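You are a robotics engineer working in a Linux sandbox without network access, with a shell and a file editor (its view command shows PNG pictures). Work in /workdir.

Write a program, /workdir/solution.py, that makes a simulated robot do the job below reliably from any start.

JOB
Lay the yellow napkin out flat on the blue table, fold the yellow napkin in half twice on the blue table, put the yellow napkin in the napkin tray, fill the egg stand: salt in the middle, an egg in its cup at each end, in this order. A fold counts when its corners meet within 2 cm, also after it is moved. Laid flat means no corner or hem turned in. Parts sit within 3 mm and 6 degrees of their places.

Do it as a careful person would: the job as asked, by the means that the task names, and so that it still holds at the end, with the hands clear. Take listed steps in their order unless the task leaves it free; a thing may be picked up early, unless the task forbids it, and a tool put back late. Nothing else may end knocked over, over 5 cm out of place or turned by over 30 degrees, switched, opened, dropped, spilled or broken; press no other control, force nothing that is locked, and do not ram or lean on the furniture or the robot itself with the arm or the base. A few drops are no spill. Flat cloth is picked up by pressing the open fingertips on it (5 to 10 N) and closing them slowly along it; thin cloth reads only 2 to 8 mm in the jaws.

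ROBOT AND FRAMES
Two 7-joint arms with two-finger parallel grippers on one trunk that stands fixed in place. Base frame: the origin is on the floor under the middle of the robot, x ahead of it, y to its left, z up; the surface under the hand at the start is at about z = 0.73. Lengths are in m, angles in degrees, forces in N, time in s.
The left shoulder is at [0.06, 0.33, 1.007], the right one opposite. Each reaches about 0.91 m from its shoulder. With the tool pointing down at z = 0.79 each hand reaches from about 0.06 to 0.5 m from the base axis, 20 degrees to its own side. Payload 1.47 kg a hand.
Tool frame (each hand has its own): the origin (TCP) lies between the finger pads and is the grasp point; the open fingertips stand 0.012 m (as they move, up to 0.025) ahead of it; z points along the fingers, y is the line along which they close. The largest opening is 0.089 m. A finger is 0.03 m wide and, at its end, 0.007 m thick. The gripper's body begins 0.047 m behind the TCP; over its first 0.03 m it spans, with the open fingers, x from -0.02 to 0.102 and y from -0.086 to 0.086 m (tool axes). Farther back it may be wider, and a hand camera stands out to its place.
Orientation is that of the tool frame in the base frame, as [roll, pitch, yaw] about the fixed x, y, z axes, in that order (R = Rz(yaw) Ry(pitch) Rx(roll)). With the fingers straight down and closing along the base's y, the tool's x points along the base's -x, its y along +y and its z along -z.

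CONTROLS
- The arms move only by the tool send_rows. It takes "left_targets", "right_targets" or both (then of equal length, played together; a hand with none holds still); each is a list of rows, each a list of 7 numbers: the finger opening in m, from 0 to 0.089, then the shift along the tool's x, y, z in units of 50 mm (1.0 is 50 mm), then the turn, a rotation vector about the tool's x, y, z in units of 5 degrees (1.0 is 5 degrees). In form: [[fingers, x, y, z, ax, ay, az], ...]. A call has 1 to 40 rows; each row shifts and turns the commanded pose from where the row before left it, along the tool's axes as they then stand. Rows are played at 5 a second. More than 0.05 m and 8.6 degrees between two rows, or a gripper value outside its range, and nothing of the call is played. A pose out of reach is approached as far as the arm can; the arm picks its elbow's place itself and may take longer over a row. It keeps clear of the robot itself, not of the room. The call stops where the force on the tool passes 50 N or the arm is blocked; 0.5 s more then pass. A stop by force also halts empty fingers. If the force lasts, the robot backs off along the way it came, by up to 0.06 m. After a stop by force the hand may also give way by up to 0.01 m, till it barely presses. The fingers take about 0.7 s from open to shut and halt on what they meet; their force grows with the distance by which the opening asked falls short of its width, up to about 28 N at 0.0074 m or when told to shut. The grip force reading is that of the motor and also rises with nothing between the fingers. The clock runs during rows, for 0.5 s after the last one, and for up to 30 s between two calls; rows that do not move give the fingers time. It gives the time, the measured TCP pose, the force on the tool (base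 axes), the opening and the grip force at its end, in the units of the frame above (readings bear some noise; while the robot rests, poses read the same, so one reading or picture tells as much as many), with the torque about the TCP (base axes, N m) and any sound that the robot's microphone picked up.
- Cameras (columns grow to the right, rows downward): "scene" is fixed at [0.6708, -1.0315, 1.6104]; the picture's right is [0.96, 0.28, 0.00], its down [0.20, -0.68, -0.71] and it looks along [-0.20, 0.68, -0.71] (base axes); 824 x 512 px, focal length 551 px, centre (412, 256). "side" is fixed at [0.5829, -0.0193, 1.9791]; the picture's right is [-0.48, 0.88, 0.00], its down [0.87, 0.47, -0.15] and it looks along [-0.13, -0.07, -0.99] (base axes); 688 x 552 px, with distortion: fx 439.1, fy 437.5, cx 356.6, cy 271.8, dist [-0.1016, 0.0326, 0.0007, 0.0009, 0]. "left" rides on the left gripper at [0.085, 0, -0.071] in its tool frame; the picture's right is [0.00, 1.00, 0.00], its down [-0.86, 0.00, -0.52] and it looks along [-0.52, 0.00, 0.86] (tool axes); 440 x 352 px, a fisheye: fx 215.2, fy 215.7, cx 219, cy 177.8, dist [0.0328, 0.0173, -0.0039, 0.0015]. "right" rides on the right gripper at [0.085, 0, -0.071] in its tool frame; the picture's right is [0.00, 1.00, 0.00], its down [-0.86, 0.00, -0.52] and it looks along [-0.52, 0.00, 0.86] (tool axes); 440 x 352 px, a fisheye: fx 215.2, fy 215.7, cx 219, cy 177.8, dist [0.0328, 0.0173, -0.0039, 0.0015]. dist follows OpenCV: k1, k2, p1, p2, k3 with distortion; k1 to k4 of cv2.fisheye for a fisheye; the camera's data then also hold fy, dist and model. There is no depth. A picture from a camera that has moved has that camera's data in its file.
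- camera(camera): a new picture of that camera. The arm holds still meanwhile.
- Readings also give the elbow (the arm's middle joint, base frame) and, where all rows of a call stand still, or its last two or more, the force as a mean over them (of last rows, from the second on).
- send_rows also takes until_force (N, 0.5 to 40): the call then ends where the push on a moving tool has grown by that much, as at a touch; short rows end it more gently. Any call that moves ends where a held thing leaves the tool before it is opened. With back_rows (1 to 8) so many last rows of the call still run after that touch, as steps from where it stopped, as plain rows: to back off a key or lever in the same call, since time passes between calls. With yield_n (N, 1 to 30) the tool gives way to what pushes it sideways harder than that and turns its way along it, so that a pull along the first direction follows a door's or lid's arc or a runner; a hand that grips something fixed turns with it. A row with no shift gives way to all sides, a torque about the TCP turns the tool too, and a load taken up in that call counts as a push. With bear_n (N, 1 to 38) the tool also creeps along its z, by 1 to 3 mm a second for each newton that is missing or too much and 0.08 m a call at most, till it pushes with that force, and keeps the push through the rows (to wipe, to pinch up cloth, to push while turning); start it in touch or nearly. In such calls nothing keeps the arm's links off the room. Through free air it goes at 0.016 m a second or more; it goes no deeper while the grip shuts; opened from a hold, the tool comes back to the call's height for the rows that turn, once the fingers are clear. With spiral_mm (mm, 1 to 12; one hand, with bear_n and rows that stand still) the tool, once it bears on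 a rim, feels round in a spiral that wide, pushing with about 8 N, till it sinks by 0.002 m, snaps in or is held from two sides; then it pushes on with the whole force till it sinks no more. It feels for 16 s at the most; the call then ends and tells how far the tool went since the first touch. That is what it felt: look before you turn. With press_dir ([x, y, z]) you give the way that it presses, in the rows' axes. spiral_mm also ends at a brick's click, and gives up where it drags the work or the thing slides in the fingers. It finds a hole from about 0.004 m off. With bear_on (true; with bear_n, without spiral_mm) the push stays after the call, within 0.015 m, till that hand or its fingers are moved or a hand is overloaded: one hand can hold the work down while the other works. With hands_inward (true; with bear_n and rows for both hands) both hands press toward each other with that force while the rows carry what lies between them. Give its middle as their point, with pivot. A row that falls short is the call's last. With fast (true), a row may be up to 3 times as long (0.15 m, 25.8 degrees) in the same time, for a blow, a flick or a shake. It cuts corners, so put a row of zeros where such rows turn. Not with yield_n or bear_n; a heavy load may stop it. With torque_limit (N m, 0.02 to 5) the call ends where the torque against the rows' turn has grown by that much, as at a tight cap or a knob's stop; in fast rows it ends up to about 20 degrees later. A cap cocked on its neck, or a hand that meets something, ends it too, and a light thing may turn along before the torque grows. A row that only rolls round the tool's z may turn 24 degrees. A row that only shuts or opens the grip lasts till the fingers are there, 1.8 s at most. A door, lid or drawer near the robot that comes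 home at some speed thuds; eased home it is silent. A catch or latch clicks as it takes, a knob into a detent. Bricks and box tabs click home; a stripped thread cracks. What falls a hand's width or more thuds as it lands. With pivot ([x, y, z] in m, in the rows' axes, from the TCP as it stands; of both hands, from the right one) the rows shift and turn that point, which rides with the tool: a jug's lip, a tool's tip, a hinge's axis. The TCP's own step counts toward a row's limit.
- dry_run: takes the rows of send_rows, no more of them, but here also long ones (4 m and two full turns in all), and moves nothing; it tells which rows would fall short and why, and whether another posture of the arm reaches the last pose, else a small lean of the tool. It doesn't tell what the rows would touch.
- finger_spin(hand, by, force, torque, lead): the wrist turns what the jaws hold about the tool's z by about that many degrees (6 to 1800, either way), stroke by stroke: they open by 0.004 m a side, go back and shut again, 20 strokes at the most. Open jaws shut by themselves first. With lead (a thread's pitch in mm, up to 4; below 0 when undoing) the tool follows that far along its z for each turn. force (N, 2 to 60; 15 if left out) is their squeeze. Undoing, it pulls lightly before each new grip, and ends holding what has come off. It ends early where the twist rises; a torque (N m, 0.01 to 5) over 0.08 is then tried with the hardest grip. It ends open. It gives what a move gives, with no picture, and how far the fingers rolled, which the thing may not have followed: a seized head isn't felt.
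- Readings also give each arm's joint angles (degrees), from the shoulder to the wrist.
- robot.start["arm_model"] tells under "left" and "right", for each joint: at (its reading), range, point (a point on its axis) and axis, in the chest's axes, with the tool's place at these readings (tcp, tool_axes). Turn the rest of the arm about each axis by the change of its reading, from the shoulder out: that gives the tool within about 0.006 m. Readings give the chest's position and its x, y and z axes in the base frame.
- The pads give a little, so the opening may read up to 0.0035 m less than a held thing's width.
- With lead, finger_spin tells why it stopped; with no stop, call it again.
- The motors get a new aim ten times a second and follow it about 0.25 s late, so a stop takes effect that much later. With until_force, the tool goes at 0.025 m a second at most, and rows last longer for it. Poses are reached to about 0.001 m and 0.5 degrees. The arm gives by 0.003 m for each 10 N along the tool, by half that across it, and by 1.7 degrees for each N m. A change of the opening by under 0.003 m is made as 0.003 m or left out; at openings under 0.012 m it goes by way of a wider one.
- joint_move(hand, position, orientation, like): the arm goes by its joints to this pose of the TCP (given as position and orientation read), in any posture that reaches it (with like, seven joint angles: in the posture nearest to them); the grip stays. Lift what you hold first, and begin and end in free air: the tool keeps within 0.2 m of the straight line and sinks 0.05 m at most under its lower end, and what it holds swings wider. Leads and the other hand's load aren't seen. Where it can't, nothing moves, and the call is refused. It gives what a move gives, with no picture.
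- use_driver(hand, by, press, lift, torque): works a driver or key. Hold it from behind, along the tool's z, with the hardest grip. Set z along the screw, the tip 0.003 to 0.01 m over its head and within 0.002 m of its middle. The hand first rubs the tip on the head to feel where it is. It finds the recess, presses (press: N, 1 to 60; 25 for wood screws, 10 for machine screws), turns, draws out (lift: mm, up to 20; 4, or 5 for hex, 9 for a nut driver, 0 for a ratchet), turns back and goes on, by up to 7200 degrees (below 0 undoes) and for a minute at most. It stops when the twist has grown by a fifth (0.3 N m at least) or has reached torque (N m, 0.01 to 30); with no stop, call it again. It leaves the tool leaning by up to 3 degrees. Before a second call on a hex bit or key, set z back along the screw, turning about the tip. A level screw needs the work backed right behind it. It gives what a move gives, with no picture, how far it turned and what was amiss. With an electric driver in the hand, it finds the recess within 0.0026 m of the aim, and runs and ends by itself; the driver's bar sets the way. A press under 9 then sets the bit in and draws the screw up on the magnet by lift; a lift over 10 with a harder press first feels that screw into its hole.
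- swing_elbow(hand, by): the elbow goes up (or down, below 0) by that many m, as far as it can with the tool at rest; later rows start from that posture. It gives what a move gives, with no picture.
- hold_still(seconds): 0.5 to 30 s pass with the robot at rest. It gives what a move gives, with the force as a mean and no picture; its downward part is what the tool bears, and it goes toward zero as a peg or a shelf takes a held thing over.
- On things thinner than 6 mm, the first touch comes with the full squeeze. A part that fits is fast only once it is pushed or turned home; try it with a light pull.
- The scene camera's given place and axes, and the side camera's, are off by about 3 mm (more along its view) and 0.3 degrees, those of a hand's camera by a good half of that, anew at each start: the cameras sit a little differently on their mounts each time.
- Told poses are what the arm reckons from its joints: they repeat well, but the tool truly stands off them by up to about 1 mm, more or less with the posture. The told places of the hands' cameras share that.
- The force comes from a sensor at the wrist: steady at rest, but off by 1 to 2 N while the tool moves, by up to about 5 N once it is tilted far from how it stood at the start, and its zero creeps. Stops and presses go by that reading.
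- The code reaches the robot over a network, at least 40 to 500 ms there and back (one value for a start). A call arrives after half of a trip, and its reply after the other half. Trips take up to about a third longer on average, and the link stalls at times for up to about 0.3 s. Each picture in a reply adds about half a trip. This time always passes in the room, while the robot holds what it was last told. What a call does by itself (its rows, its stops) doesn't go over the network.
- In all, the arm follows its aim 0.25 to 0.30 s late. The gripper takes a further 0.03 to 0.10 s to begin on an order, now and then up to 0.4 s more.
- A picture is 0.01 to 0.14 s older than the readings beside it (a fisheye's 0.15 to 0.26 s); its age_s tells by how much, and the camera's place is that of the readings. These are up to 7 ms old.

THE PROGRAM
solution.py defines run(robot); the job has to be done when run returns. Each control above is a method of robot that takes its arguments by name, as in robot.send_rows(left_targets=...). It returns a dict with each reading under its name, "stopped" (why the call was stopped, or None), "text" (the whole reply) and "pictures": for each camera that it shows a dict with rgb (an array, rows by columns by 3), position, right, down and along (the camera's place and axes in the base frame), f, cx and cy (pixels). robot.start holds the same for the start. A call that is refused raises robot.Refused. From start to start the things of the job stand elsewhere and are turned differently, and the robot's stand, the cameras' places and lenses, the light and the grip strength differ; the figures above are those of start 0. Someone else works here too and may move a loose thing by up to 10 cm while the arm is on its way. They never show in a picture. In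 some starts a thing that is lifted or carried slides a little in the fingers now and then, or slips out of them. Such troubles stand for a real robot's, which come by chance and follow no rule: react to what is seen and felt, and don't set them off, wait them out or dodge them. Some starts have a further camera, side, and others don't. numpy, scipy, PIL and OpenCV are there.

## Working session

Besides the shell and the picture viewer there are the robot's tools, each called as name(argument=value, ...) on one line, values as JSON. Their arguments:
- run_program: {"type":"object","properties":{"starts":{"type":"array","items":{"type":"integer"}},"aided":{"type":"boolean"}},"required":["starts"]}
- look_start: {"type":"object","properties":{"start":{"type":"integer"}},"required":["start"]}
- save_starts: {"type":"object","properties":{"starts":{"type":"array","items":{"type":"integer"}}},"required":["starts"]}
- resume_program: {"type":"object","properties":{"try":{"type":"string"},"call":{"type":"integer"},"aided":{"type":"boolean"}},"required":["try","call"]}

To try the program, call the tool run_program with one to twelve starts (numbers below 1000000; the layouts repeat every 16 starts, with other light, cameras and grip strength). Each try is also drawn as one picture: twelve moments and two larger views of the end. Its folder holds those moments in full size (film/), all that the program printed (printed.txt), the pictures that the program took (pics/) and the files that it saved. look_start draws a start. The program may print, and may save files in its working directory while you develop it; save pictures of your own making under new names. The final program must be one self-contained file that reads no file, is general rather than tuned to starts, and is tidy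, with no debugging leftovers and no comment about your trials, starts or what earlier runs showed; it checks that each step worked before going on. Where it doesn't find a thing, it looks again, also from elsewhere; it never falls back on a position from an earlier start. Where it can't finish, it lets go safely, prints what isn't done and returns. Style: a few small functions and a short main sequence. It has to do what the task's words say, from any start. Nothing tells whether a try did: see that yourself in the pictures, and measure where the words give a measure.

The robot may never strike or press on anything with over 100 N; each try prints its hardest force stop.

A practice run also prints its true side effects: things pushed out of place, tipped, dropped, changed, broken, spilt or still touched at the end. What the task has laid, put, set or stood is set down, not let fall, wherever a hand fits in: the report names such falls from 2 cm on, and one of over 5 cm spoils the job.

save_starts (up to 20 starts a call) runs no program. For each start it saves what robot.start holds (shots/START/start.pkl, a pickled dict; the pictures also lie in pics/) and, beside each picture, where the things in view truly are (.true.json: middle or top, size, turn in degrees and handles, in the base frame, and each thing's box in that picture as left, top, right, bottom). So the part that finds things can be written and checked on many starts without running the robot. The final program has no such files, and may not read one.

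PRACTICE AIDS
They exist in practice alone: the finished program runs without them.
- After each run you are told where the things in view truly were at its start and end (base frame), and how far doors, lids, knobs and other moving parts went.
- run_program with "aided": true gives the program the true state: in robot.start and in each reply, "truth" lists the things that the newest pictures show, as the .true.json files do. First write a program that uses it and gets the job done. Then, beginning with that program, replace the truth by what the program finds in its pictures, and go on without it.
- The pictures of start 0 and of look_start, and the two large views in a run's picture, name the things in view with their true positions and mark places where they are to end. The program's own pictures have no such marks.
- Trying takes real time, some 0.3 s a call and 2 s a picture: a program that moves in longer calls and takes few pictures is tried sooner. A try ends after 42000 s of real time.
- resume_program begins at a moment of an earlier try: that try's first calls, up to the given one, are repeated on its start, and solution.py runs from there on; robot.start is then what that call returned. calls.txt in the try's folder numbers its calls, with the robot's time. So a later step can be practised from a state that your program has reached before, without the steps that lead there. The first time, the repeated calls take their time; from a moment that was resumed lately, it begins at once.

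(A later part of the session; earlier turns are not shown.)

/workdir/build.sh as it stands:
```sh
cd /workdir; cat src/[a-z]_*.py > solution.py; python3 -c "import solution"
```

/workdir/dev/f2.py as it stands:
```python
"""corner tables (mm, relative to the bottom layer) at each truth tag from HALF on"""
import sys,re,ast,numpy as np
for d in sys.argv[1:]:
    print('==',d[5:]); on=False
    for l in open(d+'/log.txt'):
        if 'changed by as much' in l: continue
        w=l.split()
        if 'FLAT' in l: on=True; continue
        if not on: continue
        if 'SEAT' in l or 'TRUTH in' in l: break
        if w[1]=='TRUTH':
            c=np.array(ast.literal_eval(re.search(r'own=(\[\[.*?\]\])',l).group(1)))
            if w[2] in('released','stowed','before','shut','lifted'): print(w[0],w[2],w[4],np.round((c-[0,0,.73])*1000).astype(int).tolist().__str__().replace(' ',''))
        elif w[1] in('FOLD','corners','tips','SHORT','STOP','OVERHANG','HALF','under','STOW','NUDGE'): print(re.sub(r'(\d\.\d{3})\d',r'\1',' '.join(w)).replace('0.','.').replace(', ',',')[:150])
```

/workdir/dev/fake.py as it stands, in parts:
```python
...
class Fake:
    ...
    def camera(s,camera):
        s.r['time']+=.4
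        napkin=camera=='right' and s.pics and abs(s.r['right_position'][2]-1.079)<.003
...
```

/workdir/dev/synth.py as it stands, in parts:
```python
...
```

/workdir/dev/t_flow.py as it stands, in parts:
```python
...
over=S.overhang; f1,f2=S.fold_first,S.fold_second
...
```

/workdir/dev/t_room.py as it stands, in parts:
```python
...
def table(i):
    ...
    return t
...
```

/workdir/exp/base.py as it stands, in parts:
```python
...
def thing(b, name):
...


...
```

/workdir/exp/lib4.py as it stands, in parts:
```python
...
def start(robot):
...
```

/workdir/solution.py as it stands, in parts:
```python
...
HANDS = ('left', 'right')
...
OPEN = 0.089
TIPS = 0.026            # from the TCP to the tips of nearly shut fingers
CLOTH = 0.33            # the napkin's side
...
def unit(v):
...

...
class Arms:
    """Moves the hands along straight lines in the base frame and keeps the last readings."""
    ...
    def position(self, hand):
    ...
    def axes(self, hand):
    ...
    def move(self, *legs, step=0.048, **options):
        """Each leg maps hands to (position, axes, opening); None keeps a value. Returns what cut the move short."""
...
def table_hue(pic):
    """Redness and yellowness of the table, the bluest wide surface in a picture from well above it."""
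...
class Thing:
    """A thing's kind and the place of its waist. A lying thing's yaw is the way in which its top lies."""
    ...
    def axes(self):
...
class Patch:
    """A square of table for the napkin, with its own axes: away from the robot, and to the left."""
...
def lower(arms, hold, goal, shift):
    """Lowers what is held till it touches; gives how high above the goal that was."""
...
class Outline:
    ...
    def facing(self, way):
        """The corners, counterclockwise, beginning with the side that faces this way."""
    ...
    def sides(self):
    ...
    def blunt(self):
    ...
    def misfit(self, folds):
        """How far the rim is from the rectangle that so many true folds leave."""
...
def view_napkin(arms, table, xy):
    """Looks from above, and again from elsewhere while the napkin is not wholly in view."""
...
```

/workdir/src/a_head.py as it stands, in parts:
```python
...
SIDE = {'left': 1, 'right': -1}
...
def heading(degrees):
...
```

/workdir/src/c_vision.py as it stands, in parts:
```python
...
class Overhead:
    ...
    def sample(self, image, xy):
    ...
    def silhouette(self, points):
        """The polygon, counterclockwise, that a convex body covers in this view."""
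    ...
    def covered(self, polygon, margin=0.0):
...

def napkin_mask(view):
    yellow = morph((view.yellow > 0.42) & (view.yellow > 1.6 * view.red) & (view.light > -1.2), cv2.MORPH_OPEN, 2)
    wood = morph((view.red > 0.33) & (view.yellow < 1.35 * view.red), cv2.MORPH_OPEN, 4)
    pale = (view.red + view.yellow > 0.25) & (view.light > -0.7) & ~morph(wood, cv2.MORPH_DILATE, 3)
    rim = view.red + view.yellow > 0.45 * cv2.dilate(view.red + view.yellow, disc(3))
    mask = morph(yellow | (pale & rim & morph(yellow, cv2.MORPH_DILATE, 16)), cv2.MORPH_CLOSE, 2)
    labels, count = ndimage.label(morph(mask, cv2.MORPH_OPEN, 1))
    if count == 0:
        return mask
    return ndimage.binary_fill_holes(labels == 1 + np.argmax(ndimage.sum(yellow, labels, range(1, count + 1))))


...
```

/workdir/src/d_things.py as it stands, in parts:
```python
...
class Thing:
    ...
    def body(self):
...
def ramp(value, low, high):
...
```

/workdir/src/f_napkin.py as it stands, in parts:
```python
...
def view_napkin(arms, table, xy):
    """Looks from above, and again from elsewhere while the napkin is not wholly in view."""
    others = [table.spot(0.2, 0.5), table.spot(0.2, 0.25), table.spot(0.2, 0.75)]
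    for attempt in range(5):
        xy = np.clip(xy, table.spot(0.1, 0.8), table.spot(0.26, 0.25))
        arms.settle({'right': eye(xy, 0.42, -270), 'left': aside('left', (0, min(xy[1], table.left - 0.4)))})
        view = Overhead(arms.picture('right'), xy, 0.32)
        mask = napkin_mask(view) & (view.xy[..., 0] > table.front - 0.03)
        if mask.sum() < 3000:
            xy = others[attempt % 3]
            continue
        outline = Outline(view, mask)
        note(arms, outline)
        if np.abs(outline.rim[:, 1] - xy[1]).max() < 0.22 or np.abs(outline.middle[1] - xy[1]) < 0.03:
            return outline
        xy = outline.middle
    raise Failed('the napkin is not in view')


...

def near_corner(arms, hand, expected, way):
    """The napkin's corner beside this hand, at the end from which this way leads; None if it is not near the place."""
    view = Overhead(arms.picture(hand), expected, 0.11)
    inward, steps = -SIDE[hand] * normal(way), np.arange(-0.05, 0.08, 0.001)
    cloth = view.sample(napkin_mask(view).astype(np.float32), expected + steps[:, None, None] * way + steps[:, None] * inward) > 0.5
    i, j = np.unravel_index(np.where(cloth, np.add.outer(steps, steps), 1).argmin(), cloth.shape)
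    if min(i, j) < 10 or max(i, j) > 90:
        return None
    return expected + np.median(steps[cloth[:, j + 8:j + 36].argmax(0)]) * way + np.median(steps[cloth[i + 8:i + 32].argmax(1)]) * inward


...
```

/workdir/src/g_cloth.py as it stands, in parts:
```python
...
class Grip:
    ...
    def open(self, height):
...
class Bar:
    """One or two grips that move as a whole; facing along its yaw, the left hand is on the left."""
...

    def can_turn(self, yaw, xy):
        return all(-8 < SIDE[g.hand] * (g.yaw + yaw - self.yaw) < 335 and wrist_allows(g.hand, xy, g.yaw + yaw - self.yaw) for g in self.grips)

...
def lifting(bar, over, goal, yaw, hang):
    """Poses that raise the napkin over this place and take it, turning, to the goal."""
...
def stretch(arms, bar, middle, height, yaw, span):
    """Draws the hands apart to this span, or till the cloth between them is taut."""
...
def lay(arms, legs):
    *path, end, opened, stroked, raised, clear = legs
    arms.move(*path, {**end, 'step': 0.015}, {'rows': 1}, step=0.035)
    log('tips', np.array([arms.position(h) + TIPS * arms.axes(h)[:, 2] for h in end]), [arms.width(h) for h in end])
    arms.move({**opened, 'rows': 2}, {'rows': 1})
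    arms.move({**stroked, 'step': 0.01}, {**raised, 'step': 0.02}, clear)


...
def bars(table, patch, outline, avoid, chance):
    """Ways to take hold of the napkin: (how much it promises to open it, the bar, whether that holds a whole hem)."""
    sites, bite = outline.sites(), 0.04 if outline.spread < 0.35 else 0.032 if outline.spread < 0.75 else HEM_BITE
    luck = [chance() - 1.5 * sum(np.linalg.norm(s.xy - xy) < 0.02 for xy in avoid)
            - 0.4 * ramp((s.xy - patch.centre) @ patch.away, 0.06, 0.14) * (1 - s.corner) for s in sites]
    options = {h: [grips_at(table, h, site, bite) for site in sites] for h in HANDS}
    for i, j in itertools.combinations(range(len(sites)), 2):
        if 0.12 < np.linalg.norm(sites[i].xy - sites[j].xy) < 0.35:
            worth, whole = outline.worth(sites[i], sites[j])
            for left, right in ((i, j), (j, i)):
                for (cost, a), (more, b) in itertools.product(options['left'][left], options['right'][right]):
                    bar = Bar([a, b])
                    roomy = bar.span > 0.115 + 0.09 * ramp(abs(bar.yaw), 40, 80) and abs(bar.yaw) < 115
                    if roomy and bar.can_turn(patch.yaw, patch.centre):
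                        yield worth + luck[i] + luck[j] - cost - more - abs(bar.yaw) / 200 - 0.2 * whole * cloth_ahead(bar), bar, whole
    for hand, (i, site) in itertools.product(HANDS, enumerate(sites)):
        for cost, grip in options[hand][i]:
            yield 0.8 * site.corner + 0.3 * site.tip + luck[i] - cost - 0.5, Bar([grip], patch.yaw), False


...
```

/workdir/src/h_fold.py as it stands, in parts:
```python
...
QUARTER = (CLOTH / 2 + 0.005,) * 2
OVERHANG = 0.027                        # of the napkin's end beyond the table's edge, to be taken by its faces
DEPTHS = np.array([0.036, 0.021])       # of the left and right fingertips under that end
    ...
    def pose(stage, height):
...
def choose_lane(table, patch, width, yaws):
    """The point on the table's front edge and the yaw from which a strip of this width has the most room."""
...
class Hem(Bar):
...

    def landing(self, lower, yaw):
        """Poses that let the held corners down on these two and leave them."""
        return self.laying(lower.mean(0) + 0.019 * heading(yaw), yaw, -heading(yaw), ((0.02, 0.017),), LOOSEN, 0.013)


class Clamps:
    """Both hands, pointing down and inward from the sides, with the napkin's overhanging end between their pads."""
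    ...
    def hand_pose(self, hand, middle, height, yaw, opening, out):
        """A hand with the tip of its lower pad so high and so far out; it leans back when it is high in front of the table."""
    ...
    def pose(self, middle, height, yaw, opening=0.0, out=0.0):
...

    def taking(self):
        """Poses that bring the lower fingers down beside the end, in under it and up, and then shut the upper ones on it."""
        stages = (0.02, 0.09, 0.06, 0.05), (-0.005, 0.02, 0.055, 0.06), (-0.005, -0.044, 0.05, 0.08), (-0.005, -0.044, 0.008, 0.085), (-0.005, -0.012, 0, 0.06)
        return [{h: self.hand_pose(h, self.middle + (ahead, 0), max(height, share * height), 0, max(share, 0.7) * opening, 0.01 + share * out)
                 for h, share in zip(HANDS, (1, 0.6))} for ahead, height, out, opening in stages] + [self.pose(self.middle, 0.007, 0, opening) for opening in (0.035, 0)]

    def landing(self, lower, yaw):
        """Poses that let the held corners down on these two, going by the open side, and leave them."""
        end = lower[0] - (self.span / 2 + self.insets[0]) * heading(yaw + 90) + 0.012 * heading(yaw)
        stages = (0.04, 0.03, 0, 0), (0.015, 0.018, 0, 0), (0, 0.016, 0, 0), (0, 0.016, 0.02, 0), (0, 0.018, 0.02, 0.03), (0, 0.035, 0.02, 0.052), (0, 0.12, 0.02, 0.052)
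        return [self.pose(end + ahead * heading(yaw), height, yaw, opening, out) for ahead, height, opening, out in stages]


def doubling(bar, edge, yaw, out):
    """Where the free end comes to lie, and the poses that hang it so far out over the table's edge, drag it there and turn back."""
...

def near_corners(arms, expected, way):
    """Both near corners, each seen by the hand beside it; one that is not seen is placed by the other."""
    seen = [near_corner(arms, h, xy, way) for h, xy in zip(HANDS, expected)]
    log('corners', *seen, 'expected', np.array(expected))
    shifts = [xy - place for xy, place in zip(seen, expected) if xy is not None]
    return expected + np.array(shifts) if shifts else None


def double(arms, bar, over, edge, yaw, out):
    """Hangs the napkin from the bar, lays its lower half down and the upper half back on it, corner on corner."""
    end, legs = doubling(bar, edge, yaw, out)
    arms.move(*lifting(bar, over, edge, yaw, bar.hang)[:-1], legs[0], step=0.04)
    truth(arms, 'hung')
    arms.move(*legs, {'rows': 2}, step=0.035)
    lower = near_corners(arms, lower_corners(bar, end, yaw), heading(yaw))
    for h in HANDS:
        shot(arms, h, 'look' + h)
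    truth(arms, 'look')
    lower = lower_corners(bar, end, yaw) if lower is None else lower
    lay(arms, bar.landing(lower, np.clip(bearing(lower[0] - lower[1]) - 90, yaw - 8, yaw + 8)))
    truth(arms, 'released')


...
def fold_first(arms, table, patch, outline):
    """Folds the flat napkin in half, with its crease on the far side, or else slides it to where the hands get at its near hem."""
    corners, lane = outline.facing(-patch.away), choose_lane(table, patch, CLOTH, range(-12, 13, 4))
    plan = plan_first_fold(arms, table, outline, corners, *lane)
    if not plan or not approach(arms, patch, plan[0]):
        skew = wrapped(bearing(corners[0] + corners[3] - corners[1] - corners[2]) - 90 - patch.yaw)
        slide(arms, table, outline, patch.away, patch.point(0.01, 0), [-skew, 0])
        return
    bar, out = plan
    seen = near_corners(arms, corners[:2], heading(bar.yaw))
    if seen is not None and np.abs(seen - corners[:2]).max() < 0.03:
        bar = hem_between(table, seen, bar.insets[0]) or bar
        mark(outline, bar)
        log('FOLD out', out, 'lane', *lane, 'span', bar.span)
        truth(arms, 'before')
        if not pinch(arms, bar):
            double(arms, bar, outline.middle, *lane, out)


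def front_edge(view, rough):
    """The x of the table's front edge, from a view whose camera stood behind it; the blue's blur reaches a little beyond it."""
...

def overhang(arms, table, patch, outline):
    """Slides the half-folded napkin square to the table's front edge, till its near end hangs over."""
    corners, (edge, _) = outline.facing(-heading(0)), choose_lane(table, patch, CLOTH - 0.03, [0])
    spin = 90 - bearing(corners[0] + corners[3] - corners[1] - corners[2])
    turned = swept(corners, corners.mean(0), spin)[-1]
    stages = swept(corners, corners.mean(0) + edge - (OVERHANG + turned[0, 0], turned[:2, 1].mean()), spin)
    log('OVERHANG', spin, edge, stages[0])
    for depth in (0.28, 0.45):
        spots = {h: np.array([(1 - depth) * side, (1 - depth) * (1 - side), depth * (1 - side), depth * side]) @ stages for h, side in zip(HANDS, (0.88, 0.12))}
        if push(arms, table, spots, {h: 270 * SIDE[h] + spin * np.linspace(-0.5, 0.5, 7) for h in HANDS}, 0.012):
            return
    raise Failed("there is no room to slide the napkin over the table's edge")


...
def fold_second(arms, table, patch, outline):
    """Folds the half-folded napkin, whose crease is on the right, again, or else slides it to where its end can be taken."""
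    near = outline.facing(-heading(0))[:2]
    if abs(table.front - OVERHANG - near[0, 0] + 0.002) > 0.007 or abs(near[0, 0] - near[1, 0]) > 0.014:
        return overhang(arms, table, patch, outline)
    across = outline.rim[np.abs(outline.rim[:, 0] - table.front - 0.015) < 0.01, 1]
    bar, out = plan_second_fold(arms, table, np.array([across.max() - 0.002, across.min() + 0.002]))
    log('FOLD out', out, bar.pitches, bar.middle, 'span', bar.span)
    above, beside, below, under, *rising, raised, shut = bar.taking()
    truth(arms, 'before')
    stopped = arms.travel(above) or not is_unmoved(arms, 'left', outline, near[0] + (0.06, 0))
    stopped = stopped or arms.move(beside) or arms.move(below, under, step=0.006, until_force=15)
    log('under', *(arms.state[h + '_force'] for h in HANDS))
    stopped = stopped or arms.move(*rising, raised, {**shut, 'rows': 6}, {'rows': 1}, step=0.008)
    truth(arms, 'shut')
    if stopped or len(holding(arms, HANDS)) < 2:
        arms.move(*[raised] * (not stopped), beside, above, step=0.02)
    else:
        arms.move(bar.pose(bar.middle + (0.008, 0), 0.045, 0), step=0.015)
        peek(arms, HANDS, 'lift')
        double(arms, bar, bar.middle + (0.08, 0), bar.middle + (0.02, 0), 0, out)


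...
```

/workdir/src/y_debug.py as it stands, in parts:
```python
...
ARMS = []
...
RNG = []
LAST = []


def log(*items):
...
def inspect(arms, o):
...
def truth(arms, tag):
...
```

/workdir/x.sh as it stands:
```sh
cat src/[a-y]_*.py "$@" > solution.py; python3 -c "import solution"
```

View /workdir/v/m.png

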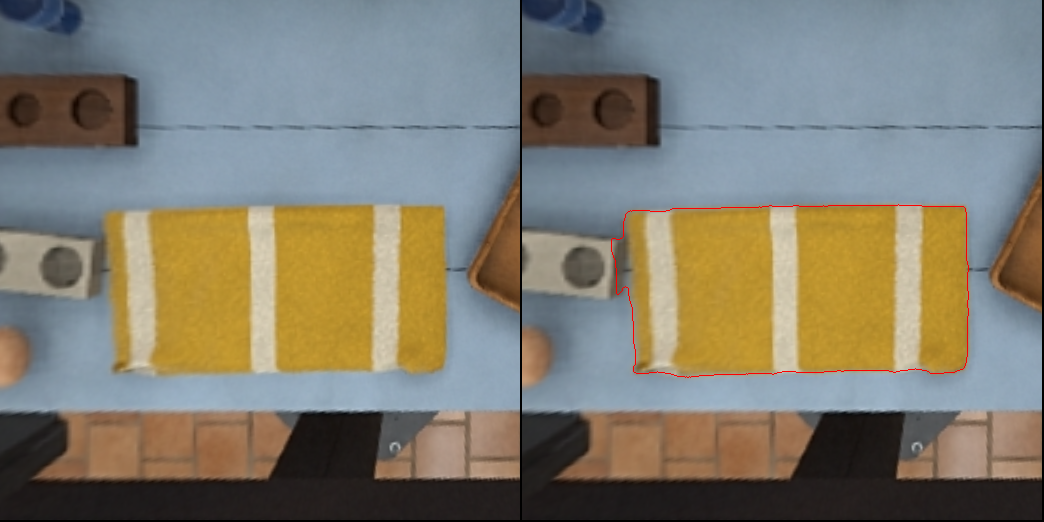

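```bash
cd /workdir; python3 - <<'E'
import glob,re
for f in sorted(glob.glob('runs/*/log.txt')):
    L=open(f).read().split('\n'); last=''; bar=''
    for l in L:
        if ' BAR ' in l or ' FOLD ' in l or ' STOW ' in l or ' SLIDE ' in l or 'OVERHANG' in l: bar=l
        if ' pinch ' in l: last=l
        if 'on the other arm' in l or ('50 N' in l):
            print(f[5:16],l[:8],'50N' if '50 N' in l else 'touch',l[l.rfind('('):][:40],'|',bar[7:40],'|',re.sub(r', \[[-0-9., ]*\]\)',')',last[13:])[:75])
E
```

```text
005_start0/  150.2 l 50N (the readings are from after the stop);  |  | [('left', [0.636, -0.023, 0.757], 0, 14, 0.0088), ('right', [0.365, -0.087,
005_start10  143.1 l 50N (the readings are from after the stop);  |  | [('left', [0.582, -0.162, 0.759], 2, 121, 0.0403), ('right', [0.72, -0.387,
005_start12   82.7 l 50N (the readings are from after the stop);  |  | [('left', [0.781, 0.15, 0.755], 9, 70, 0.0027), ('right', [0.672, -0.137, 0
005_start3/   81.7 l 50N (the readings are from after the stop);  |  | [('left', [0.577, -0.117, 0.757], 0, 112, 0.0021), ('right', [0.672, -0.359
005_start4/  133.8 l 50N (the readings are from after the stop);  |  | [('left', [0.751, 0.072, 0.772], 8, 67, 0.0), ('right', [0.63, -0.229, 0.75
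005_start4/  203.1 l 50N (the readings are from after the stop);  |  | [('left', [0.453, -0.246, 0.756], 0, 158, 0.0019), ('right', [0.753, -0.367
007_start0/  143.3 S 50N (the readings are from after the stop) |  | {'bite': 0.016, 'margin': 0.005, 'press': 6} [('l', [0.479, -0.105], 337, 0
007_start3/  114.3 S touch (hand on the other arm) |  | {'bite': 0.022, 'margin': 0.005, 'press': 6} [('l', [0.648, -0.13], 319, 0.
007_start3/  116.9 S touch (hand on the other arm) |  | {'bite': 0.022, 'margin': 0.005, 'press': 6} [('l', [0.648, -0.13], 319, 0.
007_start3/  150.6 S 50N (the readings are from after the stop) |  | {'bite': 0.03, 'margin': 0.005, 'press': 6} [('l', [0.371, -0.106], 174, 0.
010_start14  192.4 S 50N (the readings are from after the stop) |  | 
014_start0/  137.0 S touch (hand on the other arm) | BAR 2.433  -30 0.107 [0.0, 1.0] f | {'bite': 0.024, 'sweep': 0, 'skim': 0.004} [('l', [0.468, -0.186], 234), ('
031_start33   90.1 S touch (hand on the other arm) | BAR 1.500  14 0.142 [0.0, 0.0] fl | True [('l', [0.653, -0.147], 266), ('r', [0.649, -0.254], -48)] [0.0053, 0.
031_start33   95.7 S touch (hand on the other arm) | BAR 1.500  14 0.142 [0.0, 0.0] fl | True [('l', [0.667, -0.044], 92), ('r', [0.701, -0.182], -239)] [0.0065, 0.
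031_start34  170.8 S touch (hand on the other arm) | BAR 3.107  -19 0.149 [0.0, 1.0] f | True [('l', [0.479, 0.041], 62), ('r', [0.43, -0.1], -282)] [0.0084, 0.002]
031_start37  119.6 S touch (hand on the other arm) | BAR 2.946  -77 0.159 [0.0, 1.0] f | True [('l', [0.571, 0.02], 191), ('r', [0.417, -0.017], -163)] [0.0023, 0.0
031_start37  120.6 S touch (hand on the other arm) | BAR 2.946  -77 0.159 [0.0, 1.0] f | True [('l', [0.571, 0.02], 191), ('r', [0.417, -0.017], -163)] [0.0023, 0.0
031_start39  121.1 S touch (hand on the other arm) | BAR 3.096  -42 0.179 [0.0, 1.0] f | True [('l', [0.583, -0.03], 40), ('r', [0.463, -0.163], -130)] [0.0052, 0.0
031_start41   82.6 S touch (hand on the other arm) | BAR 2.569  -46 0.113 [0.0, 1.0] f | True [('l', [0.62, -0.061], 206), ('r', [0.539, -0.139], -306)] [0.0025, 0.
031_start46   64.6 S touch (hand on the other arm) | BAR 1.435  -10 0.092 [0.0, 0.0] f | True [('l', [0.565, 0.059], 247), ('r', [0.548, -0.031], -243)] [0.0089, 0.
031_start46   95.9 S touch (hand on the other arm) | BAR 3.017  -67 0.170 [0.0, 1.0] f | True [('l', [0.625, 0.047], 19), ('r', [0.468, -0.019], -154)] [0.0053, 0.0
031_start46   96.8 S touch (hand on the other arm) | BAR 3.017  -67 0.170 [0.0, 1.0] f | True [('l', [0.625, 0.047], 19), ('r', [0.468, -0.019], -154)] [0.0053, 0.0
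031_start46  108.8 S 50N (the readings are from after the stop) | BAR 3.017  -67 0.170 [0.0, 1.0] f | True [('l', [0.625, 0.047], 19), ('r', [0.468, -0.019], -154)] [0.0053, 0.0
034_start12  123.3 S 50N (the readings are from after the stop) |  | 
037_start54  188.3 S 50N (the readings are from after the stop) | BAR 3.817   11 0.262 [1.0, 1.0] f | [('l', [0.581, 0.006], 47), ('r', [0.628, -0.262], -24)] [0.0016, 0.0312] [
037_start57  125.2 S 50N (the readings are from after the stop) | BAR 3.564   1 0.260 [1.0, 0.0] fa | [('l', [0.489, 0.014], 55), ('r', [0.54, -0.144], -208)] [0.0015, 0.002] [0
037_start58  177.4 S 50N (the readings are from after the stop) | FOLD {'height': 0.005, 'lean': 0, | [('l', [0.727, -0.062], 13), ('r', [0.435, -0.117], -152)] [0.0021, 0.0021]
038_start53  239.1 S 50N (the readings are from after the stop) |  | 
040_start65  390.4 S 50N (the readings are from after the stop) | STOW tray [0.4887, -0.6497] 74.23 | [('r', [0.516, -0.568], -203)] [0.0025] [0.0025]
040_start66  325.6 S touch (hand on the other arm) | FOLD Hem(insets=array([0.022, 0.0 | [('l', [0.392, -0.037], 273), ('r', [0.398, -0.139], -267)] [0.0043, 0.0073
040_start66  333.1 S touch (hand on the other arm) | FOLD Hem(insets=array([0.022, 0.0 | [('l', [0.392, -0.037], 273), ('r', [0.398, -0.139], -267)] [0.0043, 0.0073
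040_start66  344.3 S touch (hand on the other arm) | FOLD Hem(insets=array([0.022, 0.0 | [('l', [0.392, -0.037], 273), ('r', [0.398, -0.139], -267)] [0.0043, 0.0073
040_start66  354.1 S touch (hand on the other arm) | FOLD Hem(insets=array([0.022, 0.0 | [('l', [0.392, -0.037], 273), ('r', [0.398, -0.139], -267)] [0.0043, 0.0073
040_start69  267.1 S touch (forearm on the other arm) | SLIDE -85 [0.0941, -0.015] | [('l', [0.399, 0.126], 260), ('r', [0.347, -0.153], -280)] [0.0076, 0.0019]
040_start74  715.0 S 50N (the readings are from after the stop) | STOW tray [0.6254, -0.6037] -0.36 | [('r', [0.674, -0.569], -161)] [0.004] [0.004]
040_start74  716.6 S 50N (the readings are from after the stop) | STOW tray [0.6254, -0.6037] -0.36 | [('r', [0.674, -0.569], -161)] [0.004] [0.004]
047_start53  261.0 S 50N (the readings are from after the stop) | FOLD out 0.045 {'left': 48, 'righ | 
048_start90   88.3 S 50N (hand on the other arm) | BAR 2.560   42 0.147 [1.0, 0.0] f | [('l', [0.539, -0.181], 131), ('r', [0.638, -0.289], -199)] [0.0067, 0.0032
048_start94  126.2 S touch (hand on the other arm) | BAR 2.494   44 0.176 [1.0, 0.0] f | [('l', [0.563, -0.079], 126), ('r', [0.686, -0.205], -51)] [0.002, 0.006] [
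```

```bash
cd /workdir; python3 - <<'E'
def sub(p,a,b,n=1):
    s=open(p).read(); assert s.count(a)>=1,(p,a); assert n!=1 or s.count(a)==1,(p,a,s.count(a)); open(p,'w').write(s.replace(a,b))
# mask: known pale things are not napkin
sub('src/c_vision.py','def napkin_mask(view):\n','def napkin_mask(view, things=()):\n    """The yellow cloth with its white stripes, which these things beside it must not be taken for."""\n')
sub('src/c_vision.py',"    rim = view.red + view.yellow >","    for thing in things:\n        pale &= ~view.covered(view.silhouette(thing.body()), 0.005) | (thing.kind == 'tray')\n    rim = view.red + view.yellow >")
sub('src/f_napkin.py',"mask = napkin_mask(view) & (view.xy","mask = napkin_mask(view, table.things) & (view.xy")
sub('src/f_napkin.py',"def near_corner(arms, hand,","def near_corner(arms, table, hand,")
sub('src/f_napkin.py',"cloth = view.sample(napkin_mask(view).astype","cloth = view.sample(napkin_mask(view, table.things).astype")
sub('src/h_fold.py',"def near_corners(arms, expected","def near_corners(arms, table, expected")
sub('src/h_fold.py',"near_corner(arms, h, xy, way)","near_corner(arms, table, h, xy, way)")
sub('src/h_fold.py',"near_corners(arms, lower_corners","near_corners(arms, table, lower_corners")
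sub('src/h_fold.py',"near_corners(arms, corners[:2]","near_corners(arms, table, corners[:2]")
sub('src/h_fold.py',"def double(arms, bar,","def double(arms, table, bar,")
sub('src/h_fold.py',"double(arms, bar, ","double(arms, table, bar, ",2)
# room between the hands
sub('src/g_cloth.py',"""                    roomy = bar.span > 0.115 + 0.09 * ramp(abs(bar.yaw), 40, 80) and abs(bar.yaw) < 115
                    if roomy and bar.can_turn""","""                    if bar.is_roomy() and bar.can_turn""")
sub('src/g_cloth.py',"    def can_turn(self, yaw, xy):","""    def is_roomy(self):
        \"\"\"Whether the two hands and the cameras that lie between them keep apart.\"\"\"
        cameras = sum(max(0, SIDE[g.hand] * heading(g.yaw - self.yaw)[1]) for g in self.grips)
        return abs(self.yaw) < 115 and self.span > 0.12 + max(0.05 * cameras, 0.03 * cameras + 0.085 * ramp(abs(self.yaw), 40, 80))

    def can_turn(self, yaw, xy):""")
E
python3 dev/f2.py runs/048_start89 runs/048_start91 runs/048_start80 | cut -c1-220; grep -n "Stub\|Thing\|PATCH\|lens" runs/048_start89/log.txt | head; grep "seen" runs/048_start89/log.txt | head -12 | cut -c1-120
```

```text
== 048_start89
144.3 corners [.342,.112] [.343,-.219] expected [[.338,.113],[.339,-.220]]
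144.3 FOLD out .040 lane [.320,-.062] 4 span .296
144.3 before 462 [[664,-219,1],[343,-216,1],[344,114,4],[661,99,1]]
161.9 corners [.367,.108] [.387,-.219] expected [[.349,.106],[.372,-.224]]
164.2 tips [[.386,.093,.747],[.404,-.201,.748]] [.001,.001]
167.0 released 327 [[382,-221,9],[386,-206,5],[369,106,19],[372,103,13]]
168.8 HALF .007 [.328,.158,.339,.155] [.003,.000,.006,.005]
186.8 OVERHANG -1.098 [.320,-.062] [[.338,-.009],[.364,-.164],[.697,-.111],[.668,.042]]
199.1 FOLD out .045 {'left': 48,'right': 55} [.300,-.070] span .077
199.1 before 331 [[295,18,-9],[310,11,0],[625,7,16],[622,5,12]]
209.0 under [.2,2.0,1.2] [.2,-2.8,-1.5]
212.2 shut 314 [[312,8,41],[325,7,35],[625,7,16],[622,5,12]]
223.6 corners [.374,.011] None expected [[.350,.009],[.350,-.135]]
226.1 tips [[.386,-.033,.747],[.386,-.106,.745]] [.001,.001]
227.3 SHORT {'left': [.003,.015,-.003],'right': [.003,-.009,-.001]} []
229.5 released 18 [[386,21,9],[397,18,10],[384,13,1],[385,8,2]]
241.6 NUDGE [-.014,.006] -41.409
262.8 STOW tray [.573,-.366] .980 cost 41.780 yaws -82.399 -44.129 final 44.891
276.2 lifted 16 [[450,60,4],[456,51,7],[444,54,1],[441,50,2]]
282.8 tips [[.634,-.426,.743]] [.003]
285.6 stowed 13 [[505,-283,15],[515,-287,14],[505,-287,7],[504,-293,9]]
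== 048_start91
247.6 corners [.406,.105] [.399,-.222] expected [[.403,.108],[.391,-.222]]
247.6 FOLD out .040 lane [.369,-.057] 0 span .293
247.6 before 460 [[721,-227,21],[400,-223,1],[407,109,2],[730,90,1]]
268.7 corners [.414,.101] [.419,-.222] expected [[.399,.107],[.399,-.221]]
273.8 tips [[.433,.086,.747],[.437,-.206,.748]] [.001,.002]
277.2 released 329 [[418,-225,1],[423,-226,11],[405,103,12],[415,100,8]]
279.9 HALF .010 [.337,.150,.341,.162] [.001,.001,.004,.002]
302.6 OVERHANG -7.829 [.369,-.057] [[.388,-.002],[.406,-.155],[.744,-.114],[.719,.044]]
319.8 OVERHANG .179 [.372,-.057] [[.339,.023],[.341,-.135],[.677,-.139],[.680,.017]]
336.3 FOLD out .045 {'left': 48,'right': 55} [.352,-.065] span .076
336.3 before 327 [[358,15,-14],[349,16,2],[676,17,13],[672,8,8]]
348.5 under [-.4,3.6,1.4] [-.3,-2.8,-2.3]
352.0 shut 314 [[363,5,36],[369,15,35],[676,17,13],[672,8,8]]
366.2 corners [.423,.003] [.418,-.165] expected [[.402,.014],[.402,-.129]]
371.5 tips [[.434,-.039,.745],[.432,-.114,.746]] [.002,.002]
375.5 released 15 [[431,-2,5],[433,4,13],[426,3,1],[429,-6,2]]
392.3 NUDGE [.003,-.000] -5.514
416.3 STOW tray [.578,-.402] 2.419 cost 62.970 yaws -89.685 -42.765 final 44.817
433.3 lifted 14 [[527,39,5],[533,41,12],[528,46,1],[523,38,2]]
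441.4 tips [[.642,-.460,.744]] [.003]
444.8 stowed 14 [[486,-360,9],[490,-353,15],[482,-347,8],[484,-361,8]]
== 048_start80
325.9 corners [.298,-.025] [.309,-.359] expected [[.295,-.023],[.303,-.360]]
325.9 FOLD out .040 lane [.268,-.187] 0 span .299
325.9 before 461 [[628,-351,1],[630,-20,13],[302,-25,6],[319,-346,17]]
346.7 corners [.315,-.024] [.318,-.356] expected [[.298,-.019],[.298,-.354]]
351.3 tips [[.334,-.040,.748],[.336,-.339,.747]] [.002,.002]
354.6 released 330 [[315,-353,7],[310,-23,1],[314,-24,15],[318,-344,18]]
357.3 HALF .006 [.334,.163,.339,.167] [.001,.004,.002,.002]
377.3 OVERHANG -6.486 [.268,-.187] [[.285,-.122],[.301,-.288],[.638,-.250],[.616,-.084]]
393.2 FOLD out .045 {'left': 48,'right': 55} [.247,-.193] span .088
393.2 before 331 [[248,-105,-1],[579,-105,1],[579,-109,14],[254,-109,14]]
405.2 under [.0,-.9,-.3] [.9,-1.2,-.5]
408.7 shut 323 [[258,-116,37],[579,-105,1],[579,-109,14],[266,-116,37]]
422.5 corners [.318,-.101] [.314,-.264] expected [[.297,-.108],[.297,-.263]]
427.3 tips [[.329,-.144,.747],[.326,-.229,.746]] [.002,.002]
431.1 released 19 [[329,-105,12],[322,-102,13],[326,-95,2],[333,-107,15]]
446.5 NUDGE [.205,-.078] -71.625
474.9 STOW tray [.430,-.537] 6.173 cost 1.769 yaws -119.304 -128.800 final 45.027
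491.5 lifted 19 [[664,-157,10],[665,-150,12],[672,-151,1],[664,-162,14]]
498.6 tips [[.377,-.604,.742]] [.002]
502.0 stowed 24 [[498,-459,17],[504,-451,19],[513,-454,7],[497,-463,22]]
1:   3.2 PATCH [0.505, -0.062] 0 front 0.320 tray [0.5718, -0.3693] 0.724
4:  11.2 lens [-0.6443, 0.7039, 0.0]
13:  49.4 lens right [-1.125, 2.375, 0.0] 0.998
  14.4 seen 1 salt [0.4758, 0.0262] 0.730  0 0.770 err [-0.2, 0.2]
 304.5 seen 19 salt [0.5405, 0.3366] 0.730  0 0.844 err [0.5, -0.4]
 332.1 seen 20 cup [0.4948, 0.2096] 0.730  0 0.963 err [0.8, -0.4]
 359.1 seen 21 cup [0.4888, 0.2961] 0.730  0 0.949 err [0.8, -0.9]
 385.6 seen 22 egg [0.3832, 0.1876] 0.734  0 0.775 err [0.2, -0.4]
 414.9 seen 23 egg [0.3934, 0.3542] 0.730  0 1.005 err [0.4, 0.2]
```

```bash
cd /workdir; python3 - <<'E'
def sub(p,a,b,n=1):
    s=open(p).read(); assert s.count(a)>=1,(p,a); assert n!=1 or s.count(a)==1,(p,a,s.count(a)); open(p,'w').write(s.replace(a,b))
p='src/h_fold.py'; s=open(p).read()
old=s[s.index("    def taking(self):"):s.index("    def landing(self, lower, yaw):\n        \"\"\"Poses that let the held corners down on these two, going")]
sub(p,old,'''    def taking(self):
        """Poses that bring the lower fingers down beside the end, one after the other in under it, and shut the upper ones on it."""
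        above, beside, rising = (0.02, 0.09, 0.06, 0.05), (-0.005, 0.02, 0.055, 0.05), (-0.005, -0.008, 0.01, 0.045)
        stages = {'left': (above, beside, (-0.005, -0.044, 0.06, 0.08), (-0.005, -0.044, 0.018, 0.085), rising, rising),
                  'right': (above, beside, (-0.005, -0.026, 0.04, 0.056), (-0.005, -0.026, 0.04, 0.056), (-0.005, -0.026, 0.015, 0.056), rising)}
        legs = [[self.hand_pose(h, self.middle + (ahead, 0), height, 0, opening, out) for ahead, height, out, opening in stages[h]] for h in HANDS]
        return [dict(zip(HANDS, leg)) for leg in zip(*legs)] + [self.pose(self.middle, 0.007, 0, opening) for opening in (0.035, 0)]

''')
sub(p,"end = lower[0] - (self.span / 2 + self.insets[0]) * heading(yaw + 90) + 0.012 * heading(yaw)","end = lower[0] - (self.span / 2 + DEPTHS[0] - 0.007) * heading(yaw + 90) + 0.009 * heading(yaw)")
sub(p,"OVERHANG = 0.027 ","OVERHANG = 0.029 ")
sub(p,'''def overhang(arms, table, patch, outline):
    """Slides the half-folded napkin square to the table's front edge, till its near end hangs over."""
    corners, (edge, _) = outline.facing(-heading(0)), choose_lane(table, patch, CLOTH - 0.03, [0])
''','''def straightened(outline):
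    """The corners of the half-folded napkin, the near left one first, as they would be if its near end did not droop."""
    corners = outline.facing(-heading(0))
    return np.r_[corners[:1:-1] - (CLOTH + 0.004) * unit(corners[2:].sum(0) - corners[:2].sum(0)), corners[2:]]


def overhang(arms, table, patch, corners):
    """Slides the half-folded napkin square to the table's front edge, till its near end hangs over."""
    edge, _ = choose_lane(table, patch, CLOTH - 0.03, [0])
''')
sub(p,'''    near = outline.facing(-heading(0))[:2]
    if abs(table.front - OVERHANG - near[0, 0] + 0.002) > 0.007 or abs(near[0, 0] - near[1, 0]) > 0.014:
        return overhang(arms, table, patch, outline)
''','''    corners = straightened(outline)
    log('over', table.front - corners[:2, 0])
    if (np.abs(table.front - OVERHANG - corners[:2, 0]) > (0.007, 0.012)).any():
        return overhang(arms, table, patch, corners)
''')
sub(p,"near[0] + (0.06, 0))","corners[0] + (0.06, 0))")
sub(p,"    above, beside, below, under, *rising, raised, shut = bar.taking()","    above, beside, below, under, *rising, raised, shut = bar.taking()")
sub(p,'''    end, legs = doubling(bar, edge, yaw, out)
    arms.move(*lifting(bar, over, edge, yaw, bar.hang)[:-1], legs[0], step=0.04)
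    truth(arms, 'hung')
''','''    start = doubling(bar, edge, yaw, out)[1][0]
    arms.move(*lifting(bar, over, edge, yaw, bar.hang)[:-1], start, step=0.04)
    truth(arms, 'hung')
    if isinstance(bar, Hem):
        stretch(arms, bar, np.mean([p + TIPS * axes[:, 2] for p, axes, _ in start.values()], 0)[:2], bar.hang + 0.01, yaw, bar.span + 0.025)
    end, legs = doubling(bar, edge, yaw, out)
''')
p='src/g_cloth.py'
sub(p,"    arms.move({**opened, 'rows': 2}, {'rows': 1})\n","""    log('forces', *(arms.state[h + '_force'] for h in end), *(arms.state[h + '_torque'] for h in end), *(arms.position(h) - end[h][0] for h in end))
    arms.move({**opened, 'rows': 2}, {'rows': 1})
    log('opened', *(arms.position(h) - opened[h][0] for h in end), *(arms.state[h + '_force'] for h in end))
    LAST_TEXT[:] = [arms.state['text']]
""")
sub('src/y_debug.py',"LAST = []\n","LAST = []\nLAST_TEXT = []\n")
E
cat > exp/lib8.py <<'E'


class Stub(Table):
    front, left = 0.32, 0.395

    def __init__(self, arms):
        self.things = [Thing('tray', (0.574, -0.366), -89), Thing('holder', (0.383, 0.225), -90), Thing('stand', (0.615, 0.22), -90)]
        arms.lens_offset.update(left=np.array([-0.0006, 0.0007, 0]), right=np.array([-0.0011, 0.0024, 0]))
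E
cat > exp/e50.py <<'E'


def run(robot):
    arms = Arms(robot)
    ARMS.append(arms)
    table = Stub(arms)
    patch = Patch((0.505, -0.062), 0)
    arms.hue['right'] = table_hue(robot.camera(camera='right')['pictures']['right'])
    arms.hue['left'] = table_hue(robot.camera(camera='left')['pictures']['left'])
    try:
        outline = view_napkin(arms, table, patch.centre)
        table.front = front_edge(outline.view, table.front)
        fold_second(arms, table, patch, outline)
        print(LAST_TEXT)
        outline = view_napkin(arms, table, patch.centre)
        log('QUARTER', outline.misfit(2), outline.sides(), outline.blunt())
        inspect(arms, outline)
    except Exception:
        import traceback
        log(*traceback.format_exc().split('\n')[-6:])
E
sh build.sh; cat > /tmp/t.py <<'E'
import sys; sys.path.insert(0,'/workdir')
from solution import *
for w in (.15,.156,.165):
  for pit in ((48,55),(55,62)):
    b=Clamps(.32,np.array([w/2,-w/2]),pit); L=b.taking()
    def fine(p,a,o):
        return p+np.array([(x,s*(o/2+t),z) for x in (-.015,0,.015) for s in (-1,1) for t,z in ((0,TIPS-.014*(o/OPEN)**3),(.007,TIPS-.014*(o/OPEN)**3),(.015,0),(.03,-.025),(.042,-.047))])@a.T
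    print(w,pit,[round(1000*(fine(*l['left'])[:,1].min()-fine(*l['right'])[:,1].max())) for l in L])
E
python3 /tmp/t.py; W=150 G='FOLD|Failed|File|over' timeout 500 python3 dev/t_flow.py 9 | tail -20
```

```text
0.15 (48, 55) [104, 101, 57, 11, 9, 13, 13, 63]
0.15 (55, 62) [96, 92, 46, 0, 1, 6, 6, 62]
0.156 (48, 55) [110, 107, 63, 17, 15, 19, 19, 69]
0.156 (55, 62) [102, 98, 52, 6, 7, 12, 12, 68]
0.165 (48, 55) [119, 116, 72, 26, 24, 28, 28, 78]
0.165 (55, 62) [111, 107, 61, 15, 16, 21, 21, 77]
== layout 9 1.7 s
  35.8     S.fold_first=lambda *a:(N.update(mode='fold'),f1(*a))[1]                                                   ~~^^^^   File "/workdir/solution
```

```bash
cd /workdir; cat dev/t_flow.py; W=600 G='Failed|File' timeout 500 python3 dev/t_flow.py 9 | tail -5
```

```text
"""napkin flow offline on painted rectangles, for layouts given as args"""
import sys,os,time,glob,traceback
sys.path[:0]=['/workdir','/workdir/dev']
os.makedirs('/tmp/fk',exist_ok=True); os.chdir('/tmp/fk')
import numpy as np,cv2
from fake import Fake
from util import load
from synth import paint
import solution as S, t_room
S.peek=S.shot=S.truth=S.mark=S.note=S.inspect=lambda *a:0
S.calibrate=S.clear_patch=S.fill_stand=lambda *a:0
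over=S.overhang; f1,f2=S.fold_first,S.fold_second
lay,slide,tow,nudge,doubling,nc,spread=S.lay,S.slide,S.tow,S.nudge,S.doubling,S.near_corners,S.spread
if os.environ.get('REDO'): S.SLACKS=(-1,.03)
for i in map(int,sys.argv[1:]):
    os.system('rm -f /tmp/fk/*'); S.ARMS.clear()
    robot=Fake(i,[]); tab=t_room.table(i); patch=S.choose_patch(tab)
    tab.things=[t for t in tab.things if t.kind in S.BLOCKS or S.gap(patch.corners,t.xy)>.06]; tab.survey=lambda *a:0
    N=dict(c=patch.centre.copy(),size=[.31,.33],yaw=patch.yaw,mode='')
    def picture(self,hand):
        base=dict(robot.start['pictures'][hand]); A=self.axes(hand)
        base.update(position=self.position(hand)+A@[.085,0,-.071],right=A@[0,1,0],down=A@[-.856,0,-.517],along=A@[-.517,0,.856],rgb=np.full((352,440,3),(125,160,195),np.uint8))
        base['hue']=S.table_hue(base); p=paint(base,N['c'],N['size'],N['yaw']); self.state['pictures']={hand:p}; return p
    S.Arms.picture=picture
    def mylay(arms,legs):
        lay(arms,legs)
        if N['mode']=='': N.update(size=[.33,.33],c=patch.centre.copy(),yaw=patch.yaw)
        if N['mode']=='stow': N.update(c=tab.one('tray').xy+(.03,0),yaw=tab.one('tray').yaw+8)
    def myslide(arms,table,o,way,centre,spins):
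        s=slide(arms,table,o,way,centre,spins); N.update(c=centre.copy(),yaw=N['yaw']+s)
        N['c'][0]+=max(0,table.front+.02-S.box(N['c'],N['size'],N['yaw'])[:,0].min()); return s
    def mynudge(arms,table,o,yaw,goal,spin,*a):
        ok=nudge(arms,table,o,yaw,goal,spin,*a)
        if ok: N.update(c=goal.copy(),yaw=N['yaw']+spin)
        return ok
    def mydoubling(bar,edge,yaw,out):
        end,legs=doubling(bar,edge,yaw,out); N['next']=dict(c=end+.0825*S.heading(yaw),size=[.165,.33 if bar.span>.2 else .165],yaw=yaw); return end,legs
    def mync(arms,e,w):
        if arms.width('left')<.01: N.update(N['next'])
        return nc(arms,e,w)
    S.fold_first=lambda *a:(N.update(mode='fold'),f1(*a))[1]
    S.fold_second=lambda *a:(N.update(mode='fold'),f2(*a))[1]
    def myover(arms,table,p,o):
        over(arms,table,p,o); e,_=S.choose_lane(table,p,.3,[0]); N.update(c=e+(.165-S.OVERHANG+.001,0),yaw=-90)
    S.overhang=myover; S.front_edge=lambda v,r:r
    S.tow=lambda *a:(N.update(mode='stow'),tow(*a))[1]
    S.spread=lambda *a,**k:(N.update(mode=''),spread(*a,**k))[1]
    S.lay,S.slide,S.nudge,S.doubling,S.near_corners=mylay,myslide,mynudge,mydoubling,mync
    T=S.Table; S.Table=lambda arms:tab
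    t=time.time(); S.run(robot); S.Table=T
    print('== layout',i,round(time.time()-t,1),'s',flush=True)
    os.system("grep -E '%s' log.txt | cut -c1-%d"%(os.environ.get('G','BAR|FOLD|OVERH|Failed|SLIDE|STOW|File|HALF|QUARTER|TRAY|NUDGE|LINE|BLOCKED'),int(os.environ.get('W',200))))
== layout 9 1.9 s
  35.8     S.fold_first=lambda *a:(N.update(mode='fold'),f1(*a))[1]                                                   ~~^^^^   File "/workdir/solution.py", line 1497, in fold_first     seen = near_corners(arms, table, corners[:2], heading(bar.yaw)) TypeError: mync() takes 3 positional arguments but 4 were given 
```

```bash
cd /workdir; sed -i 's/def mync(arms,e,w):/def mync(arms,t,e,w):/; s/return nc(arms,e,w)/return nc(arms,t,e,w)/' dev/t_flow.py; W=170 G='FOLD|Failed|File|over|stretch' timeout 500 python3 dev/t_flow.py 9 0 | tail -20
sh x.sh exp/lib8.py exp/e50.py
```

```text
== layout 9 3.7 s
  24.0 stretched 0.299 [0.002, 0.002]
  35.8 FOLD out 0.040 lane [0.32, -0.06] 4 span 0.294
  47.6 stretched 0.319 [0.002, 0.002]
  74.8 over [-0.016, -0.0419]
  86.2 over [0.032, 0.032]
  86.2 FOLD out 0.045 {'left': 48, 'right': 55} [0.3, -0.067] span 0.084
== layout 0 3.6 s
  24.2 stretched 0.299 [0.002, 0.002]
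  36.0 FOLD out 0.040 lane [0.27, -0.19] 0 span 0.294
  47.8 stretched 0.319 [0.002, 0.002]
  74.8 over [-0.016, -0.0304]
  86.2 over [0.032, 0.032]
  86.2 FOLD out 0.045 {'left': 48, 'right': 55} [0.25, -0.197] span 0.084
```

resume_program(try="048_start89", call=122, aided=true)

```text
start 89: the program ran to its end; ended at 239 s after 35 calls; force stops 0; side effects: none; picture: runs/050_start89/film.png
truly, at the start (base frame, m): yellow napkin middle [0.486, -0.138, 0.75], its own corners [[0.554, -0.137, 0.731], [0.532, -0.216, 0.733], [0.44, -0.202, 0.731], [0.505, -0.026, 0.731]], 22% lying open; blue table top [0.601, -0.115, 0.73], turned -90.0 degrees; tray top [0.574, -0.366, 0.736], turned -89.0 degrees; egg cup middle [0.488, 0.297, 0.753], turned 72.0 degrees; boiled egg middle [0.393, 0.354, 0.758], turned -148.0 degrees; egg cup middle [0.494, 0.21, 0.753], turned -99.0 degrees; boiled egg middle [0.383, 0.188, 0.762], turned -90.0 degrees; salt shaker middle [0.476, 0.026, 0.76], turned 126.0 degrees; pulp egg holder middle [0.383, 0.225, 0.74], turned -90.0 degrees; egg stand middle [0.615, 0.22, 0.74], turned -90.0 degrees; napkin tray middle [0.574, -0.366, 0.744], turned -89.0 degrees
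truly, at the end (base frame, m): yellow napkin middle [0.459, -0.063, 0.733], its own corners [[0.384, 0.029, 0.733], [0.399, 0.023, 0.732], [0.384, 0.013, 0.731], [0.386, 0.01, 0.732]], 27% lying open; blue table top [0.601, -0.115, 0.73], turned -90.0 degrees; tray top [0.574, -0.366, 0.736], turned -89.0 degrees; egg cup middle [0.488, 0.297, 0.753], turned 72.0 degrees; boiled egg middle [0.393, 0.354, 0.758], turned -148.0 degrees; egg cup middle [0.494, 0.21, 0.753], turned -99.0 degrees; boiled egg middle [0.383, 0.188, 0.762], turned -90.0 degrees; salt shaker middle [0.54, 0.337, 0.76], turned 66.0 degrees; pulp egg holder middle [0.383, 0.225, 0.74], turned -90.0 degrees; napkin tray middle [0.574, -0.366, 0.744], turned -89.0 degrees; egg stand middle [0.615, 0.22, 0.74], turned -90.0 degrees
truly, parts that move: terrace window handle turns from 0 (shut) to 90 (open) degrees: 0 at the start, 0 to 0 on the way, 0 at the end; radio tuning knob turns from 0 (shut) to 270 (open) degrees: 0 at the start, 0 to 0 on the way, 0 at the end; radio volume knob turns from 0 (shut) to 270 (open) degrees: 0 at the start, 0 to 0 on the way, 0 at the end; coaster drawer slides from 0 (shut) to 328 (open) mm: 0 at the start, 0 to 0 on the way, 0 at the end
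["time: 228.6\nleft_position: [0.3884, 0.0055, 0.7682]\nleft_orientation: [128.5, -0.2, -0.4]\nleft_force: [0.2, -1.2, -0.1]\nleft_torque: [0.09, 0.03, -0.01]\nleft_width: 0.0198\nleft_grasp_force: 0.0\nleft_joint angles: [67.9, 23.9, -38.3, 140.5, 106.4, 56.5, -60.1]\nleft_elbow: [0.1489, 0.197, 1.258]\nright_position: [0.3845, -0.1046, 0.7727]\nright_orientation: [-145.7, -0.2, -1.5]\nright_force: [0.3, 0.0, -0.2]\nright_torque: [0.02, 0.03, 0.03]\nright_width: 0.0198\nright_grasp_force: 0.1\nright_joint angles: [127.2, -30.2, -104.5, 154.8, 34.2, 5.5, -15.0]\nright_elbow: [0.1961, -0.4259, 1.254]\nleft joints allow a turn about the tool's z of: [120.0, -230.0]\nright joints allow a turn about the tool's z of: [220.0, -240.0]\nchest position: [-0.0002, -0.0, 1.0068]\nchest axes: [[1.0, 0.0, 0.0], [0.0, 1.0, 0.0], [0.0, 0.0, 1.0]]"]
```

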